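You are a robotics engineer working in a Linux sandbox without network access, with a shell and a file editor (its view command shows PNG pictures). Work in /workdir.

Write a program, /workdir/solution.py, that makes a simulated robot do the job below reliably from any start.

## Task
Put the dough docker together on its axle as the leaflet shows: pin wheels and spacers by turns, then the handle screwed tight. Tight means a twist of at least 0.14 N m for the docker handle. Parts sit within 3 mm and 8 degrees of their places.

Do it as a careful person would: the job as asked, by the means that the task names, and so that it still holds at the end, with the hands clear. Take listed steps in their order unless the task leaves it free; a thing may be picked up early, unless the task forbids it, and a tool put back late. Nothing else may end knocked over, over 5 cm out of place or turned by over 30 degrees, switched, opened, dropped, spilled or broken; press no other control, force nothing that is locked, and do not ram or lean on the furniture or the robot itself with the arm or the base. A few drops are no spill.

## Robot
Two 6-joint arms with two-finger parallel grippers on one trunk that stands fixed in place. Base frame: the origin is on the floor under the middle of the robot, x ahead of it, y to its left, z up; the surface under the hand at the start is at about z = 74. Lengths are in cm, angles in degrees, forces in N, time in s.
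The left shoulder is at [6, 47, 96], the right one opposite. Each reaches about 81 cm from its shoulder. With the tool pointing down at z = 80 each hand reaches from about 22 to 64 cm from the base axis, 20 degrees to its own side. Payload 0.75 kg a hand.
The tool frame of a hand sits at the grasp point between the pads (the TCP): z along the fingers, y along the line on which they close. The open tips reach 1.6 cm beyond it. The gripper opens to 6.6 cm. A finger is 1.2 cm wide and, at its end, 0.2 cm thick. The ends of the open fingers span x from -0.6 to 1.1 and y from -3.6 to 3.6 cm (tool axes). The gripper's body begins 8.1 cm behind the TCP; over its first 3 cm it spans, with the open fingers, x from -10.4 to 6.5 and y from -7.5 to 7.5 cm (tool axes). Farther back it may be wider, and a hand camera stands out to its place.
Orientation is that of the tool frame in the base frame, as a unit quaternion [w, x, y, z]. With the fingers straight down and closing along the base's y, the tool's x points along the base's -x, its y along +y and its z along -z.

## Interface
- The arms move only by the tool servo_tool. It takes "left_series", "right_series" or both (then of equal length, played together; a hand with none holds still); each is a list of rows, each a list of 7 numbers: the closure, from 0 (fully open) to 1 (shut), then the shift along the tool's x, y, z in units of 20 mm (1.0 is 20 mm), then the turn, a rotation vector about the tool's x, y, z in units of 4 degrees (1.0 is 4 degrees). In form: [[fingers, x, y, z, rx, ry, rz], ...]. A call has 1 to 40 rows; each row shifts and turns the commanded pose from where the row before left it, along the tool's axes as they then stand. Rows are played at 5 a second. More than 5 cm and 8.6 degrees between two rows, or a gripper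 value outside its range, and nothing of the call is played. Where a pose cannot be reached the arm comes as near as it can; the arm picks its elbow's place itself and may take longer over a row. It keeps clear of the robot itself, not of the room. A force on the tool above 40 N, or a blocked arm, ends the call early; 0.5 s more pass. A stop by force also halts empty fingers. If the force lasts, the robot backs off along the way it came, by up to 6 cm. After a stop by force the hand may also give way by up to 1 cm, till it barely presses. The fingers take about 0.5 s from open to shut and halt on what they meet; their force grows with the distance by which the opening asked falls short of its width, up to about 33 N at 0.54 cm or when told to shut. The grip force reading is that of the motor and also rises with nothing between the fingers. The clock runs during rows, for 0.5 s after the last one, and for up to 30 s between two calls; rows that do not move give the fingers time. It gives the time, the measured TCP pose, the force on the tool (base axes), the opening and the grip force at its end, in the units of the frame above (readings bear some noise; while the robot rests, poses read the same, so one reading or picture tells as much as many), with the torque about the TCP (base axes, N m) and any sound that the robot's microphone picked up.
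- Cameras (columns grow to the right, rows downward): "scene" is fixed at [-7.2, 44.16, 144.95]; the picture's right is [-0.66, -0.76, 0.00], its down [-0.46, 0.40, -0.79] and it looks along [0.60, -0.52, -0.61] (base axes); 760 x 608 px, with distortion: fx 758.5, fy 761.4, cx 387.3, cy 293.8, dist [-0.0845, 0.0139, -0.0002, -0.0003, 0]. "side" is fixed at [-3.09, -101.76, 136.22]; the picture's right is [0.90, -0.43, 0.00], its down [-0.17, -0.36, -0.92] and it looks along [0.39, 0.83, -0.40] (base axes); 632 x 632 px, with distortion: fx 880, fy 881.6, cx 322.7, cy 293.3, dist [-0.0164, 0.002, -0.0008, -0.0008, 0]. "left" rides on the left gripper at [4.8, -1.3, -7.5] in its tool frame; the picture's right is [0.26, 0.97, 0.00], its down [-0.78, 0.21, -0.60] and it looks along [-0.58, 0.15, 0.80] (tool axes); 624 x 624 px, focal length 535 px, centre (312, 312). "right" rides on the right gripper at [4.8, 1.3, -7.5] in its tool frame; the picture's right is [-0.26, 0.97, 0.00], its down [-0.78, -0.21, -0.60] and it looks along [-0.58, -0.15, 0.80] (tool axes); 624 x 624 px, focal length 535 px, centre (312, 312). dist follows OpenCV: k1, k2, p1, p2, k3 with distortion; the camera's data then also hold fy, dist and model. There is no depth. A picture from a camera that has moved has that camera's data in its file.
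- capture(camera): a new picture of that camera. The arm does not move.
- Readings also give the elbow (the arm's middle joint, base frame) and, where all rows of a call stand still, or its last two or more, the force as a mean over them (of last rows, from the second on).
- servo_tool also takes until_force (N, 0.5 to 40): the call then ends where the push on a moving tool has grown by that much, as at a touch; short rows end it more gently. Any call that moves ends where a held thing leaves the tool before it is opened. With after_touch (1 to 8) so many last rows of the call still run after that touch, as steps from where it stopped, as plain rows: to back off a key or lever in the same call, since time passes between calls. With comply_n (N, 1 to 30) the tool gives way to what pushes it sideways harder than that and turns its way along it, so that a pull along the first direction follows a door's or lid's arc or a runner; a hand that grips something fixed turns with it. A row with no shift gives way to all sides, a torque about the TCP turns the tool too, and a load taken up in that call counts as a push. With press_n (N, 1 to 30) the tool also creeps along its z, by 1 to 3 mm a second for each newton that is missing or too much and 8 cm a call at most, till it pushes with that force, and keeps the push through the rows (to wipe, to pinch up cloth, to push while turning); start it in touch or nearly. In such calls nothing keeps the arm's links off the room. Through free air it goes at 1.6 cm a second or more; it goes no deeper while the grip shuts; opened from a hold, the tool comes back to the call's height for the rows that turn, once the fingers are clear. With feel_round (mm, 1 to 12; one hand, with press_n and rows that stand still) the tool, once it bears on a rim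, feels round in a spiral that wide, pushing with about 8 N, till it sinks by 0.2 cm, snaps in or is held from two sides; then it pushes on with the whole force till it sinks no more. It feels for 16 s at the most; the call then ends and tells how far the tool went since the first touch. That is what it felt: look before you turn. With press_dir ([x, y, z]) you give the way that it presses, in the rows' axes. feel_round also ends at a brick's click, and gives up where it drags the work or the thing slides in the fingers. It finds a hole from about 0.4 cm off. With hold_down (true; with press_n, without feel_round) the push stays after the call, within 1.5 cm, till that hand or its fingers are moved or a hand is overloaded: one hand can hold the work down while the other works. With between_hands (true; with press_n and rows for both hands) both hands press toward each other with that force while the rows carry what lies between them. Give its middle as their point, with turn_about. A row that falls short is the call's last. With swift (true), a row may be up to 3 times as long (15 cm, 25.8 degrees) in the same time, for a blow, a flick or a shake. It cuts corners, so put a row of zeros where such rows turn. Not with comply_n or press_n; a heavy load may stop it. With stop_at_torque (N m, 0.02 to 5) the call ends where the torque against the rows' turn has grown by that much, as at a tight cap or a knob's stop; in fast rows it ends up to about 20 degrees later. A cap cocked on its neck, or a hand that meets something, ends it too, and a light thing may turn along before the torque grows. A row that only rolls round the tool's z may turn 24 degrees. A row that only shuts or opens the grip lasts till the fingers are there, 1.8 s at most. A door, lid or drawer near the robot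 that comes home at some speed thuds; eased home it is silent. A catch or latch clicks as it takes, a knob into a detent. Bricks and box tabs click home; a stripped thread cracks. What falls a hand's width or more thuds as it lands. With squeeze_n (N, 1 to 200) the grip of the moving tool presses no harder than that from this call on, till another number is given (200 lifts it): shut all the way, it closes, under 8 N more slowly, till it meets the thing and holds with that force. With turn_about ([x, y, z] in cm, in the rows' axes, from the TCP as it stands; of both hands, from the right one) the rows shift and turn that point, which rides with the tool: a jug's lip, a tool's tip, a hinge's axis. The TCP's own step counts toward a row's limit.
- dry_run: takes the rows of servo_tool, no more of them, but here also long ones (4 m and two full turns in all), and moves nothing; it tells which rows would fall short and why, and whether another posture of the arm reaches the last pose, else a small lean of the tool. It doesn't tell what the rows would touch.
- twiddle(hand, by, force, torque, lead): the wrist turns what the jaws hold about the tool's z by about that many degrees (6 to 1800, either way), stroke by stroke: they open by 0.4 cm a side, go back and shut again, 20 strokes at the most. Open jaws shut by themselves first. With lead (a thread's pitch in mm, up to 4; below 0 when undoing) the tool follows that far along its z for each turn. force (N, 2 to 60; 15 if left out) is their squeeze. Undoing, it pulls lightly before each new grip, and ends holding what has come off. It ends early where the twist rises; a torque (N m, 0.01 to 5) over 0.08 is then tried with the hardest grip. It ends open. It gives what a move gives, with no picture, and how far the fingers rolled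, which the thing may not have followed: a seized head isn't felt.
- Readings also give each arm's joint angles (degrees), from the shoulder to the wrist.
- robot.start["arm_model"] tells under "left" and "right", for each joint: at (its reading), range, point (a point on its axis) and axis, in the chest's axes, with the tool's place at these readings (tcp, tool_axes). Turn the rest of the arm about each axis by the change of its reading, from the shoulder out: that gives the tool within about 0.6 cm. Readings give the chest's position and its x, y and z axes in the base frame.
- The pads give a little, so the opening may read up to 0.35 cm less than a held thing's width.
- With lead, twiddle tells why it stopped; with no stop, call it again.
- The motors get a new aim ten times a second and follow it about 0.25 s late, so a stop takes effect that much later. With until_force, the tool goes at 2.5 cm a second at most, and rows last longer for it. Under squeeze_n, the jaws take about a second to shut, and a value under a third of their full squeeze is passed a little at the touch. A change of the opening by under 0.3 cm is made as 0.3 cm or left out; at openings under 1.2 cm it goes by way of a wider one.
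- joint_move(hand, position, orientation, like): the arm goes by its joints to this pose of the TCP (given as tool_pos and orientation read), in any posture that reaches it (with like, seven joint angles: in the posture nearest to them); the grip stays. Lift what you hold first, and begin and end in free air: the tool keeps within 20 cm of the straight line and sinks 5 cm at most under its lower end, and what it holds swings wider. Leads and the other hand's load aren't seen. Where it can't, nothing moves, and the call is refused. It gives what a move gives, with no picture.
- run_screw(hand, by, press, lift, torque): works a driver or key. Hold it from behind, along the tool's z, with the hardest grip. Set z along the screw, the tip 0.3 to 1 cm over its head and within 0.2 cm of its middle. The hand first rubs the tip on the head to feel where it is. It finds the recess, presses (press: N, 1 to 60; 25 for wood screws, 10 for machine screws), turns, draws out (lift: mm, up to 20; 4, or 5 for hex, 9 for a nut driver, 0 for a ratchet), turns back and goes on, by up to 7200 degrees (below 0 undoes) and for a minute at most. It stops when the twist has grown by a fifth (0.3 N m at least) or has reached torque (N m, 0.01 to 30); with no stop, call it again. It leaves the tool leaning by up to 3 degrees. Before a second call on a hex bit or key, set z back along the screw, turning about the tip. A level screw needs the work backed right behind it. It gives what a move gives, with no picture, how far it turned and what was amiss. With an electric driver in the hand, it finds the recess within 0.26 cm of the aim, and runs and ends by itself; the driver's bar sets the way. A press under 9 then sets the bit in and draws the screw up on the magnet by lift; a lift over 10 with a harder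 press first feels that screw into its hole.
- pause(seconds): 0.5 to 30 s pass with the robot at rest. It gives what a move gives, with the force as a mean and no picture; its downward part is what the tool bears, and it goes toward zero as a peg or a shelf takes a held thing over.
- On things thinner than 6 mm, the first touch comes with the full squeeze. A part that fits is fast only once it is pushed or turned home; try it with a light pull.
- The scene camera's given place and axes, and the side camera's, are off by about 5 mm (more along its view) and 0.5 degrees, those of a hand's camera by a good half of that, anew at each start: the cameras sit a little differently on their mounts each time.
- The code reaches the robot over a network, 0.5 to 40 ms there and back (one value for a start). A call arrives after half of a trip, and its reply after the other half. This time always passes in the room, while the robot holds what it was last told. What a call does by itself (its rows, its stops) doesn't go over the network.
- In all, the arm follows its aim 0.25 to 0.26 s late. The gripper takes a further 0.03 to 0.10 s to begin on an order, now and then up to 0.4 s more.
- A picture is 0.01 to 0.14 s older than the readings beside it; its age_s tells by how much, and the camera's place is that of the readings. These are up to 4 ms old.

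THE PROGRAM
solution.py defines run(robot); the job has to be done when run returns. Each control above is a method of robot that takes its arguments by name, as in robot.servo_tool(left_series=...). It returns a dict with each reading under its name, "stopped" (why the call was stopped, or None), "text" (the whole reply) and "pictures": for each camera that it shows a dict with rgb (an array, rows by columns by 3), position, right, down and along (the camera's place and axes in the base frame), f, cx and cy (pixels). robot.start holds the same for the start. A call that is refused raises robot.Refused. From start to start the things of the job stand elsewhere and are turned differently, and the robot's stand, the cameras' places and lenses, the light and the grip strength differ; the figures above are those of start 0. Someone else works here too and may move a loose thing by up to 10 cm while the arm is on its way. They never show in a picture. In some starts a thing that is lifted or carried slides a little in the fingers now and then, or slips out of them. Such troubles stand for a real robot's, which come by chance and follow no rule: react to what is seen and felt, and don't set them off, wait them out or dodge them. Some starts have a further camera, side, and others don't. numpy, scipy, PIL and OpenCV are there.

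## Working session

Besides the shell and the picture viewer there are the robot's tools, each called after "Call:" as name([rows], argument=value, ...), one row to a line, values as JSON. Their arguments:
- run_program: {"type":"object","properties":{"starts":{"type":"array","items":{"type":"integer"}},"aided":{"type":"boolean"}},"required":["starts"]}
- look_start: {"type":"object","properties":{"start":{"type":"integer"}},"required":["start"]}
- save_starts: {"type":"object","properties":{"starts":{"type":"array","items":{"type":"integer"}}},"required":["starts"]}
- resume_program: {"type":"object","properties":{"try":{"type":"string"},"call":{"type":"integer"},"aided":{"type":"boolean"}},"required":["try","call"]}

Start 0 reads:
time: 0.0
left_tool_pos: [40.1, 33.25, 108.14]
left_orientation: [-0.009, 0.0, 1.0, 0.004]
left_force: [-0.5, 0.0, -0.2]
left_ft_torque: [0.01, -0.01, 0.01]
left_width: 6.59
left_grasp_force: 0.0
left_joint angles: [22.0, 2.5, 0.0, 82.8, -0.1, 95.8, 21.9]
left_elbow: [12.71, 44.29, 125.7]
right_tool_pos: [28.57, -3.69, 104.89]
right_orientation: [-0.005, -0.004, 1.0, -0.011]
right_force: [0.7, 0.0, 0.1]
right_ft_torque: [0.01, -0.02, -0.04]
right_width: 6.59
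right_grasp_force: 0.1
right_joint angles: [62.5, 29.3, 0.0, 50.0, 0.0, 102.2, 62.0]
right_elbow: [15.22, -29.38, 119.3]
chest position: [0.01, 0.03, 96.0]
chest axes: [[1.0, 0.0, 0.0], [0.0, 1.0, 0.0], [0.0, 0.0, 1.0]]
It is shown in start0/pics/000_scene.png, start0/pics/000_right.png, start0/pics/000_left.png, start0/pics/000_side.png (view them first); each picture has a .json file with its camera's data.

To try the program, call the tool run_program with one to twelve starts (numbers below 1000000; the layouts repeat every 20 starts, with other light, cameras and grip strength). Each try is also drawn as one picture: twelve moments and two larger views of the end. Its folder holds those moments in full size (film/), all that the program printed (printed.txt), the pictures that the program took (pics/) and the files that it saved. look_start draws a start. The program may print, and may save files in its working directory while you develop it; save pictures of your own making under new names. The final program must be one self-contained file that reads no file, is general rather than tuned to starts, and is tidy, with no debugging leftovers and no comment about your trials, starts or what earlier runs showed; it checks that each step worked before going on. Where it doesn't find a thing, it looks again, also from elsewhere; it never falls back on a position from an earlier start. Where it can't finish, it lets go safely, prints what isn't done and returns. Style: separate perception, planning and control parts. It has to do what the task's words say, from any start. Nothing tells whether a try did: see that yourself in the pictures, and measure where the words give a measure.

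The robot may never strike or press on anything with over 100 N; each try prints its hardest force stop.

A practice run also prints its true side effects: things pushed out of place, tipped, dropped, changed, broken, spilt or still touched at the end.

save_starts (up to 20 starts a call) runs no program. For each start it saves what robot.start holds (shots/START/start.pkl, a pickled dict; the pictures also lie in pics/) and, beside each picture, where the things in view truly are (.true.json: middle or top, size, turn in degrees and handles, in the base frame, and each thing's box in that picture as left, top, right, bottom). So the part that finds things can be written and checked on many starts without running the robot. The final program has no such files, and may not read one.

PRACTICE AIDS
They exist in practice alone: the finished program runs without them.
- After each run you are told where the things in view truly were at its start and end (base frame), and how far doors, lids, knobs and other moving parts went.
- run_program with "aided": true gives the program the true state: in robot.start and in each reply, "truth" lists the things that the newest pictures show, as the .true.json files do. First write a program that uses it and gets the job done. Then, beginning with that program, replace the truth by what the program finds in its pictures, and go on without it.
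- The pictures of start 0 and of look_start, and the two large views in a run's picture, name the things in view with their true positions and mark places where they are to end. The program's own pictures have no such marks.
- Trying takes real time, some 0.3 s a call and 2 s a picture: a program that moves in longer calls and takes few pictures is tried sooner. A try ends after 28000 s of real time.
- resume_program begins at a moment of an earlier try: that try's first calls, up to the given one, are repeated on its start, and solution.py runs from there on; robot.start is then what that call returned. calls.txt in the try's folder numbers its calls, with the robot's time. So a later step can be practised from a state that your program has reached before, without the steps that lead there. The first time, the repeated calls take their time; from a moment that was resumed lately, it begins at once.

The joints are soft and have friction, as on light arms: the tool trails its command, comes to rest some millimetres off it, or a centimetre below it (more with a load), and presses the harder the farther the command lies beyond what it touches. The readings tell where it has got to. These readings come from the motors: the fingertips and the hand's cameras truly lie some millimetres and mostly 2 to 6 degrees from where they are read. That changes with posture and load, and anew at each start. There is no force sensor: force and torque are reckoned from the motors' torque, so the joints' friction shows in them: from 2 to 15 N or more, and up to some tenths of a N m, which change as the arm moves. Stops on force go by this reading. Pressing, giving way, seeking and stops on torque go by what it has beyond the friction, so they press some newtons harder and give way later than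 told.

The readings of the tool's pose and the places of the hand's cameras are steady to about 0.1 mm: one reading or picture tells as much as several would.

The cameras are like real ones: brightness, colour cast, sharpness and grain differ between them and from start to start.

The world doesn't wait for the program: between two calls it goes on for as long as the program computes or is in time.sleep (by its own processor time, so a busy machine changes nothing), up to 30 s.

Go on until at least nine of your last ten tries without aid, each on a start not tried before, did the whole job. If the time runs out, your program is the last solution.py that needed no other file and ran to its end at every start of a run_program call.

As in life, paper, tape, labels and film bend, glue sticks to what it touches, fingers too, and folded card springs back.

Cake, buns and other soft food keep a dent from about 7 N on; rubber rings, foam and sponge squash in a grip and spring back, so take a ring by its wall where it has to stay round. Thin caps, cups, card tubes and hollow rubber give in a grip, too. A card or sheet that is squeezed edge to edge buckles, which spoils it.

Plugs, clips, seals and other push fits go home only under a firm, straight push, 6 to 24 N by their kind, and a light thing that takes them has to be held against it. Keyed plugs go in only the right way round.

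```bash
cd /workdir; ls -laR . | head -50; for f in start0/pics/*.json; do echo $f; cat $f; echo; done; python3 -V; nproc; free -g
```

```text
.:
total 16
drwxr-xr-x  4 agent agent 4096 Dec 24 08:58 .
drwxr-xr-x 22 root  root  4096 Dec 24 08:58 ..
drwxr-xr-x  2 agent agent 4096 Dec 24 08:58 pics
drwxr-xr-x  3 agent agent 4096 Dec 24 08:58 start0

./pics:
total 8
drwxr-xr-x 2 agent agent 4096 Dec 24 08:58 .
drwxr-xr-x 4 agent agent 4096 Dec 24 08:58 ..

./start0:
total 12
drwxr-xr-x 3 agent agent 4096 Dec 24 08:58 .
drwxr-xr-x 4 agent agent 4096 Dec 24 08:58 ..
drwxr-xr-x 2 agent agent 4096 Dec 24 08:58 pics

./start0/pics:
total 2344
drwxr-xr-x 2 agent agent   4096 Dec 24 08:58 .
drwxr-xr-x 3 agent agent   4096 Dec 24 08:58 ..
-rw-r--r-- 1 agent agent    194 Jan  1  1970 000_left.json
-rw-r--r-- 1 agent agent 537212 Jan  1  1970 000_left.png
-rw-r--r-- 1 agent agent    196 Jan  1  1970 000_right.json
-rw-r--r-- 1 agent agent 538598 Jan  1  1970 000_right.png
-rw-r--r-- 1 agent agent    276 Jan  1  1970 000_scene.json
-rw-r--r-- 1 agent agent 690964 Jan  1  1970 000_scene.png
-rw-r--r-- 1 agent agent    276 Jan  1  1970 000_side.json
-rw-r--r-- 1 agent agent 598333 Jan  1  1970 000_side.png
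start0/pics/000_left.json
{"position": [35.33, 31.89, 115.66], "right": [-0.256, 0.9666, 0.0148], "down": [0.7862, 0.1992, 0.585], "along": [0.5625, 0.1614, -0.8109], "f": 534.9, "cx": 312.0, "cy": 312.0, "age_s": 0.093}
start0/pics/000_right.json
{"position": [23.83, -2.3, 112.39], "right": [0.2479, 0.9685, -0.0221], "down": [0.7839, -0.1872, 0.592], "along": [0.5693, -0.1641, -0.8056], "f": 534.9, "cx": 312.0, "cy": 312.0, "age_s": 0.083}
start0/pics/000_scene.json
{"position": [-7.2, 44.16, 144.95], "right": [-0.6551, -0.7556, 0.0], "down": [-0.4643, 0.4025, -0.7889], "along": [0.5961, -0.5168, -0.6145], "f": 758.5, "cx": 387.3, "cy": 293.8, "fy": 761.4, "dist": [-0.0845, 0.0139, -0.0002, -0.0003, 0], "model": "radial", "age_s": 0.088}
start0/pics/000_side.json
{"position": [-3.09, -101.76, 136.22], "right": [0.9038, -0.428, 0.0], "down": [-0.1693, -0.3574, -0.9185], "along": [0.3931, 0.8301, -0.3955], "f": 880.0, "cx": 322.7, "cy": 293.3, "fy": 881.6, "dist": [-0.0164, 0.002, -0.0008, -0.0008, 0], "model": "radial", "age_s": 0.095}
Python 3.13.15
2
               total        used        free      shared  buff/cache   available
Mem:               3           0           3           0           0           3
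Swap:              0           0           0
```

View /workdir/start0/pics/000_scene.png

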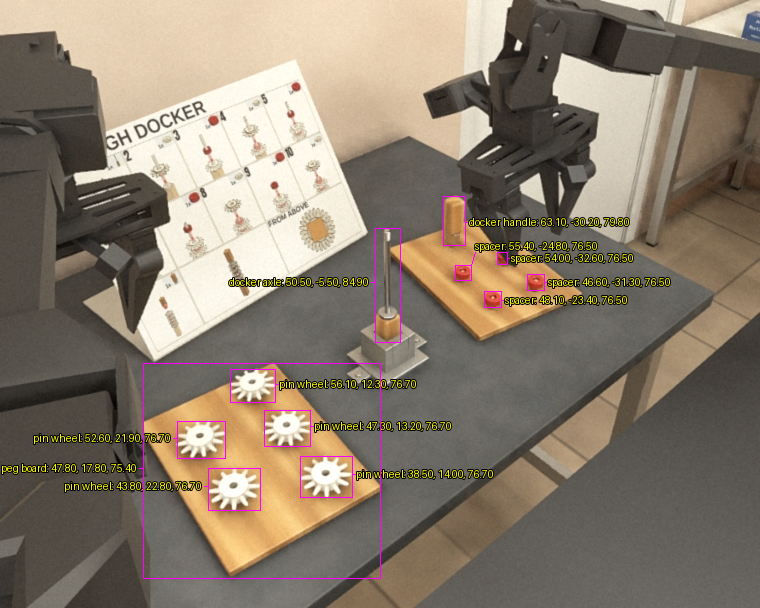

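View /workdir/start0/pics/000_right.png

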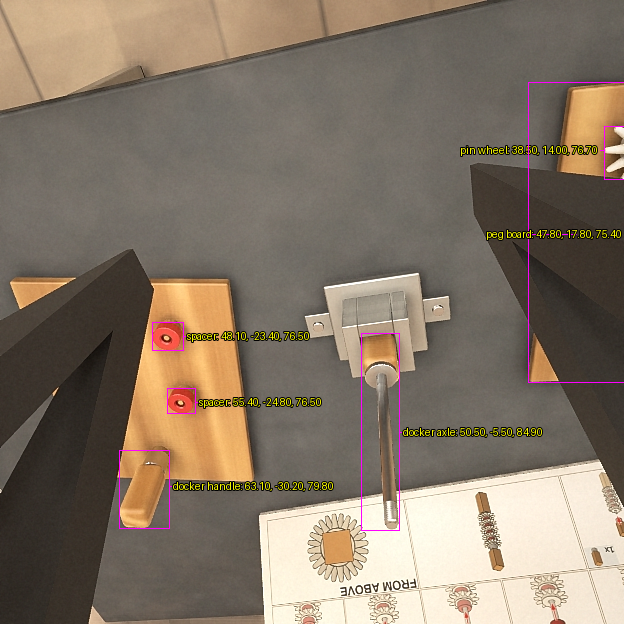

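View /workdir/start0/pics/000_left.png

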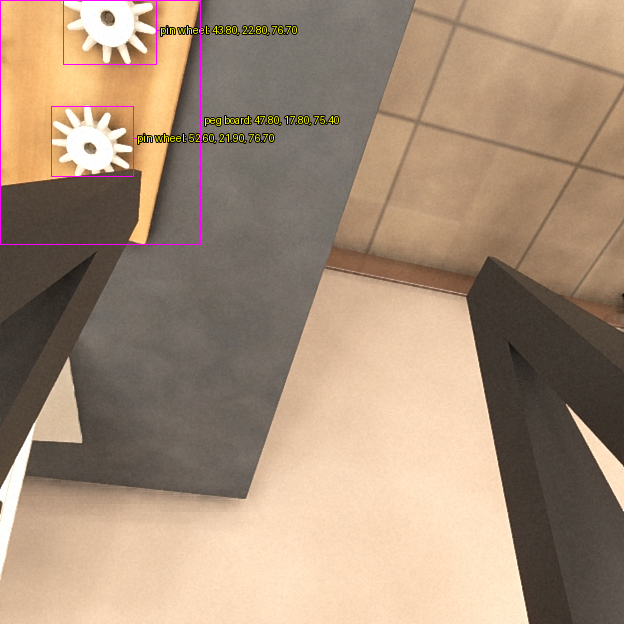

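View /workdir/start0/pics/000_side.png

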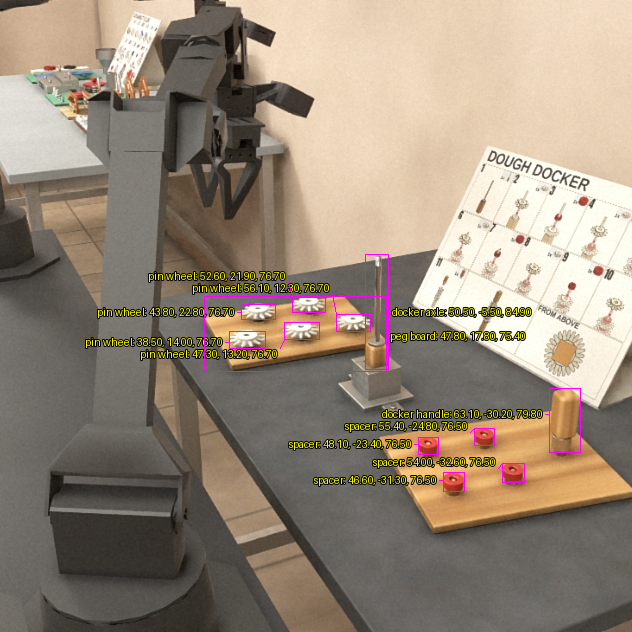

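Call:
save_starts(starts=[0,1,2,3,4,5,6,7,8,9,10,11,12,13,14,15,16,17,18,19])

```text
shots/0: start.pkl, pics/000_scene.true.json, pics/000_right.true.json, pics/000_left.true.json, pics/000_side.true.json
shots/1: start.pkl, pics/000_scene.true.json, pics/000_right.true.json, pics/000_left.true.json, pics/000_side.true.json
shots/2: start.pkl, pics/000_scene.true.json, pics/000_right.true.json, pics/000_left.true.json, pics/000_side.true.json
shots/3: start.pkl, pics/000_scene.true.json, pics/000_right.true.json, pics/000_left.true.json, pics/000_side.true.json
shots/4: start.pkl, pics/000_scene.true.json, pics/000_right.true.json, pics/000_left.true.json, pics/000_side.true.json
shots/5: start.pkl, pics/000_scene.true.json, pics/000_right.true.json, pics/000_left.true.json, pics/000_side.true.json
shots/6: start.pkl, pics/000_scene.true.json, pics/000_right.true.json, pics/000_left.true.json, pics/000_side.true.json
shots/7: start.pkl, pics/000_scene.true.json, pics/000_right.true.json, pics/000_left.true.json, pics/000_side.true.json
shots/8: start.pkl, pics/000_scene.true.json, pics/000_right.true.json, pics/000_left.true.json, pics/000_side.true.json
shots/9: start.pkl, pics/000_scene.true.json, pics/000_right.true.json, pics/000_left.true.json, pics/000_side.true.json
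shots/10: start.pkl, pics/000_scene.true.json, pics/000_right.true.json, pics/000_left.true.json, pics/000_side.true.json
shots/11: start.pkl, pics/000_scene.true.json, pics/000_right.true.json, pics/000_left.true.json, pics/000_side.true.json
shots/12: start.pkl, pics/000_scene.true.json, pics/000_right.true.json, pics/000_left.true.json, pics/000_side.true.json
shots/13: start.pkl, pics/000_scene.true.json, pics/000_right.true.json, pics/000_left.true.json, pics/000_side.true.json
shots/14: start.pkl, pics/000_scene.true.json, pics/000_right.true.json, pics/000_left.true.json, pics/000_side.true.json
shots/15: start.pkl, pics/000_scene.true.json, pics/000_right.true.json, pics/000_left.true.json, pics/000_side.true.json
shots/16: start.pkl, pics/000_scene.true.json, pics/000_right.true.json, pics/000_left.true.json, pics/000_side.true.json
shots/17: start.pkl, pics/000_scene.true.json, pics/000_right.true.json, pics/000_left.true.json, pics/000_side.true.json
shots/18: start.pkl, pics/000_scene.true.json, pics/000_right.true.json, pics/000_left.true.json, pics/000_side.true.json
shots/19: start.pkl, pics/000_scene.true.json, pics/000_right.true.json, pics/000_left.true.json, pics/000_side.true.json
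```

```bash
cd /workdir; ls shots shots/0 shots/0/pics; cat shots/0/pics/*scene.true.json; python3 -c "
import pickle
d=pickle.load(open('shots/0/start.pkl','rb'))
for k,v in d.items():
    if k!='pictures': print(k,':',v)
for k,v in d['pictures'].items(): print(k,{a:(b if a!='rgb' else b.shape) for a,b in v.items()})
"; python3 -c "import cv2,scipy,numpy;print(cv2.__version__,scipy.__version__,numpy.__version__)"; pip list 2>/dev/null
```

```text
shots:
0
1
10
11
12
13
14
15
16
17
18
19
2
3
4
5
6
7
8
9

shots/0:
pics
start.pkl

shots/0/pics:
000_left.json
000_left.png
000_left.true.json
000_right.json
000_right.png
000_right.true.json
000_scene.json
000_scene.png
000_scene.true.json
000_side.json
000_side.png
000_side.true.json
{"time_s": 0.0, "things": [{"name": "pin wheel", "centre": [38.5, 14.0, 76.7], "size": [5.6, 5.6, 1.4], "yaw": -96.0, "tilt": 0, "foot_top_z": [76.0, 77.4], "box": [300, 456, 352, 497]}, {"name": "spacer", "centre": [48.1, -23.4, 76.5], "size": [2.4, 2.4, 1.0], "yaw": -10.0, "tilt": 0, "foot_top_z": [76.0, 77.0], "box": [484, 291, 501, 307]}, {"name": "pin wheel", "centre": [47.3, 13.2, 76.7], "size": [5.6, 5.6, 1.4], "yaw": -85.0, "tilt": 0, "foot_top_z": [76.0, 77.4], "box": [264, 410, 310, 446]}, {"name": "spacer", "centre": [46.6, -31.3, 76.5], "size": [2.4, 2.4, 1.0], "yaw": -10.0, "tilt": 0, "foot_top_z": [76.0, 77.0], "box": [527, 274, 544, 290]}, {"name": "pin wheel", "centre": [56.1, 12.3, 76.7], "size": [5.6, 5.6, 1.4], "yaw": -74.0, "tilt": 0, "foot_top_z": [76.0, 77.4], "box": [230, 369, 275, 402]}, {"name": "spacer", "centre": [55.4, -24.8, 76.5], "size": [2.4, 2.4, 1.0], "yaw": -10.0, "tilt": 0, "foot_top_z": [76.0, 77.0], "box": [455, 265, 471, 280]}, {"name": "pin wheel", "centre": [43.8, 22.8, 76.7], "size": [5.6, 5.6, 1.4], "yaw":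 -63.0, "tilt": 0, "foot_top_z": [76.0, 77.4], "box": [208, 468, 260, 510]}, {"name": "spacer", "centre": [54.0, -32.6, 76.5], "size": [2.4, 2.4, 1.0], "yaw": -10.0, "tilt": 0, "foot_top_z": [76.0, 77.0], "box": [497, 252, 507, 264]}, {"name": "pin wheel", "centre": [52.6, 21.9, 76.7], "size": [5.6, 5.6, 1.4], "yaw": -52.0, "tilt": 0, "foot_top_z": [76.0, 77.4], "box": [177, 421, 225, 458]}, {"name": "docker handle", "centre": [63.1, -30.2, 79.8], "size": [2.6, 2.6, 7.6], "yaw": -100.0, "tilt": 0, "foot_top_z": [76.0, 83.6], "box": [443, 196, 465, 245]}, {"name": "docker axle", "centre": [50.5, -5.5, 84.9], "size": [2.6, 2.6, 20.2], "yaw": -90.0, "tilt": 0, "foot_top_z": [74.8, 95.0], "box": [375, 228, 400, 342]}, {"name": "peg board", "centre": [47.8, 17.8, 75.4], "size": [19.0, 25.0, 2.8], "yaw": -96.0, "tilt": 0, "foot_top_z": [74.0, 76.8], "box": [143, 363, 380, 578]}]}stopped : None
text : time: 0.0
left_tool_pos: [40.1, 33.25, 108.14]
left_orientation: [-0.009, 0.0, 1.0, 0.004]
left_force: [-0.5, 0.0, -0.2]
left_ft_torque: [0.01, -0.01, 0.01]
left_width: 6.59
left_grasp_force: 0.0
left_joint angles: [22.0, 2.5, 0.0, 82.8, -0.1, 95.8, 21.9]
left_elbow: [12.71, 44.29, 125.7]
right_tool_pos: [28.57, -3.69, 104.89]
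right_orientation: [-0.005, -0.004, 1.0, -0.011]
right_force: [0.7, 0.0, 0.1]
right_ft_torque: [0.01, -0.02, -0.04]
right_width: 6.59
right_grasp_force: 0.1
right_joint angles: [62.5, 29.3, 0.0, 50.0, 0.0, 102.2, 62.0]
right_elbow: [15.22, -29.38, 119.3]
chest position: [0.01, 0.03, 96.0]
chest axes: [[1.0, 0.0, 0.0], [0.0, 1.0, 0.0], [0.0, 0.0, 1.0]]
time : 0.0
left_tool_pos : [40.1, 33.25, 108.14]
left_orientation : [-0.009, 0.0, 1.0, 0.004]
left_force : [-0.5, 0.0, -0.2]
left_ft_torque : [0.01, -0.01, 0.01]
left_width : 6.59
left_grasp_force : 0.0
left_joint angles : [22.0, 2.5, 0.0, 82.8, -0.1, 95.8, 21.9]
left_elbow : [12.71, 44.29, 125.7]
right_tool_pos : [28.57, -3.69, 104.89]
right_orientation : [-0.005, -0.004, 1.0, -0.011]
right_force : [0.7, 0.0, 0.1]
right_ft_torque : [0.01, -0.02, -0.04]
right_width : 6.59
right_grasp_force : 0.1
right_joint angles : [62.5, 29.3, 0.0, 50.0, 0.0, 102.2, 62.0]
right_elbow : [15.22, -29.38, 119.3]
chest position : [0.01, 0.03, 96.0]
chest axes : [[1.0, 0.0, 0.0], [0.0, 1.0, 0.0], [0.0, 0.0, 1.0]]
arm_model : {'left': {'at': [22.0, 2.53, 0.0, 82.84, -0.05, 95.8, 21.92], 'range': [[-175.0, 175.0], [-104.0, 70.0], [0.0, 0.0], [2.0, 178.0], [-175.0, 175.0], [-105.0, 126.0], [-175.0, 175.0]], 'point': [[6.0, 47.0, -4.8], [6.0, 47.0, 0.0], [6.0, 47.0, 0.0], [12.74, 44.28, 29.71], [31.23, 36.81, 31.32], [40.47, 33.07, 32.13], [40.27, 33.16, 21.66]], 'axis': [[0.0, 0.0, -1.0], [0.3746, 0.9272, 0.0], [0.0, 0.0, 0.0], [0.3746, 0.9272, 0.0], [-0.9242, 0.3734, -0.0807], [0.3746, 0.9272, 0.0009], [0.0187, -0.0085, 0.9998]], 'slides': [False, False, False, False, False, False, False], 'tcp': [40.1, 33.24, 12.16], 'tool_axes': [[-0.9998, 0.0004, 0.0179], [0.0006, 1.0, 0.0085], [-0.0179, 0.0085, -0.9998]]}, 'right': {'at': [62.49, 29.28, 0.0,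 50.0, 0.02, 102.16, 62.04], 'range': [[-175.0, 175.0], [-104.0, 70.0], [0.0, 0.0], [2.0, 178.0], [-175.0, 175.0], [-105.0, 126.0], [-175.0, 175.0]], 'point': [[6.0, -47.0, -4.81], [6.0, -47.0, 0.0], [6.0, -47.0, 0.0], [15.18, -29.38, 23.26], [24.25, -11.95, 26.98], [28.79, -3.24, 28.84], [28.67, -3.47, 18.37]], 'axis': [[0.0, 0.0, 1.0], [-0.8869, 0.4619, 0.0], [0.0, 0.0, 0.0], [-0.8869, 0.4619, 0.0], [0.4538, 0.8715, 0.1861], [-0.887, 0.4618, 0.0003], [-0.0119, -0.0221, -0.9997]], 'slides': [False, False, False, False, False, False, False], 'tcp': [28.56, -3.68, 8.87], 'tool_axes': [[-0.9999, -0.0069, 0.0112], [-0.0072, 0.9997, -0.022], [-0.0111, -0.0221, -0.9997]]}}
scene {'position': array([ -7.2 ,  44.16, 144.95]), 'right': array([-0.6551, -0.7556,  0.    ]), 'down': array([-0.4643,  0.4025, -0.7889]), 'along': array([ 0.5961, -0.5168, -0.6145]), 'f': 758.5, 'cx': 387.3, 'cy': 293.8, 'fy': 761.4, 'dist': array([-0.0845,  0.0139, -0.0002, -0.0003,  0.    ]), 'model': 'radial', 'age_s': 0.088, 'rgb': (608, 760, 3)}
right {'position': array([ 23.83,  -2.3 , 112.39]), 'right': array([ 0.2479,  0.9685, -0.0221]), 'down': array([ 0.7839, -0.1872,  0.592 ]), 'along': array([ 0.5693, -0.1641, -0.8056]), 'f': 534.9, 'cx': 312.0, 'cy': 312.0, 'age_s': 0.083, 'rgb': (624, 624, 3)}
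left {'position': array([ 35.33,  31.89, 115.66]), 'right': array([-0.256 ,  0.9666,  0.0148]), 'down': array([0.7862, 0.1992, 0.585 ]), 'along': array([ 0.5625,  0.1614, -0.8109]), 'f': 534.9, 'cx': 312.0, 'cy': 312.0, 'age_s': 0.093, 'rgb': (624, 624, 3)}
side {'position': array([  -3.09, -101.76,  136.22]), 'right': array([ 0.9038, -0.428 ,  0.    ]), 'down': array([-0.1693, -0.3574, -0.9185]), 'along': array([ 0.3931,  0.8301, -0.3955]), 'f': 880.0, 'cx': 322.7, 'cy': 293.3, 'fy': 881.6, 'dist': array([-0.0164,  0.002 , -0.0008, -0.0008,  0.    ]), 'model': 'radial', 'age_s': 0.095, 'rgb': (632, 632, 3)}
4.12.0 1.16.1 2.3.5
```

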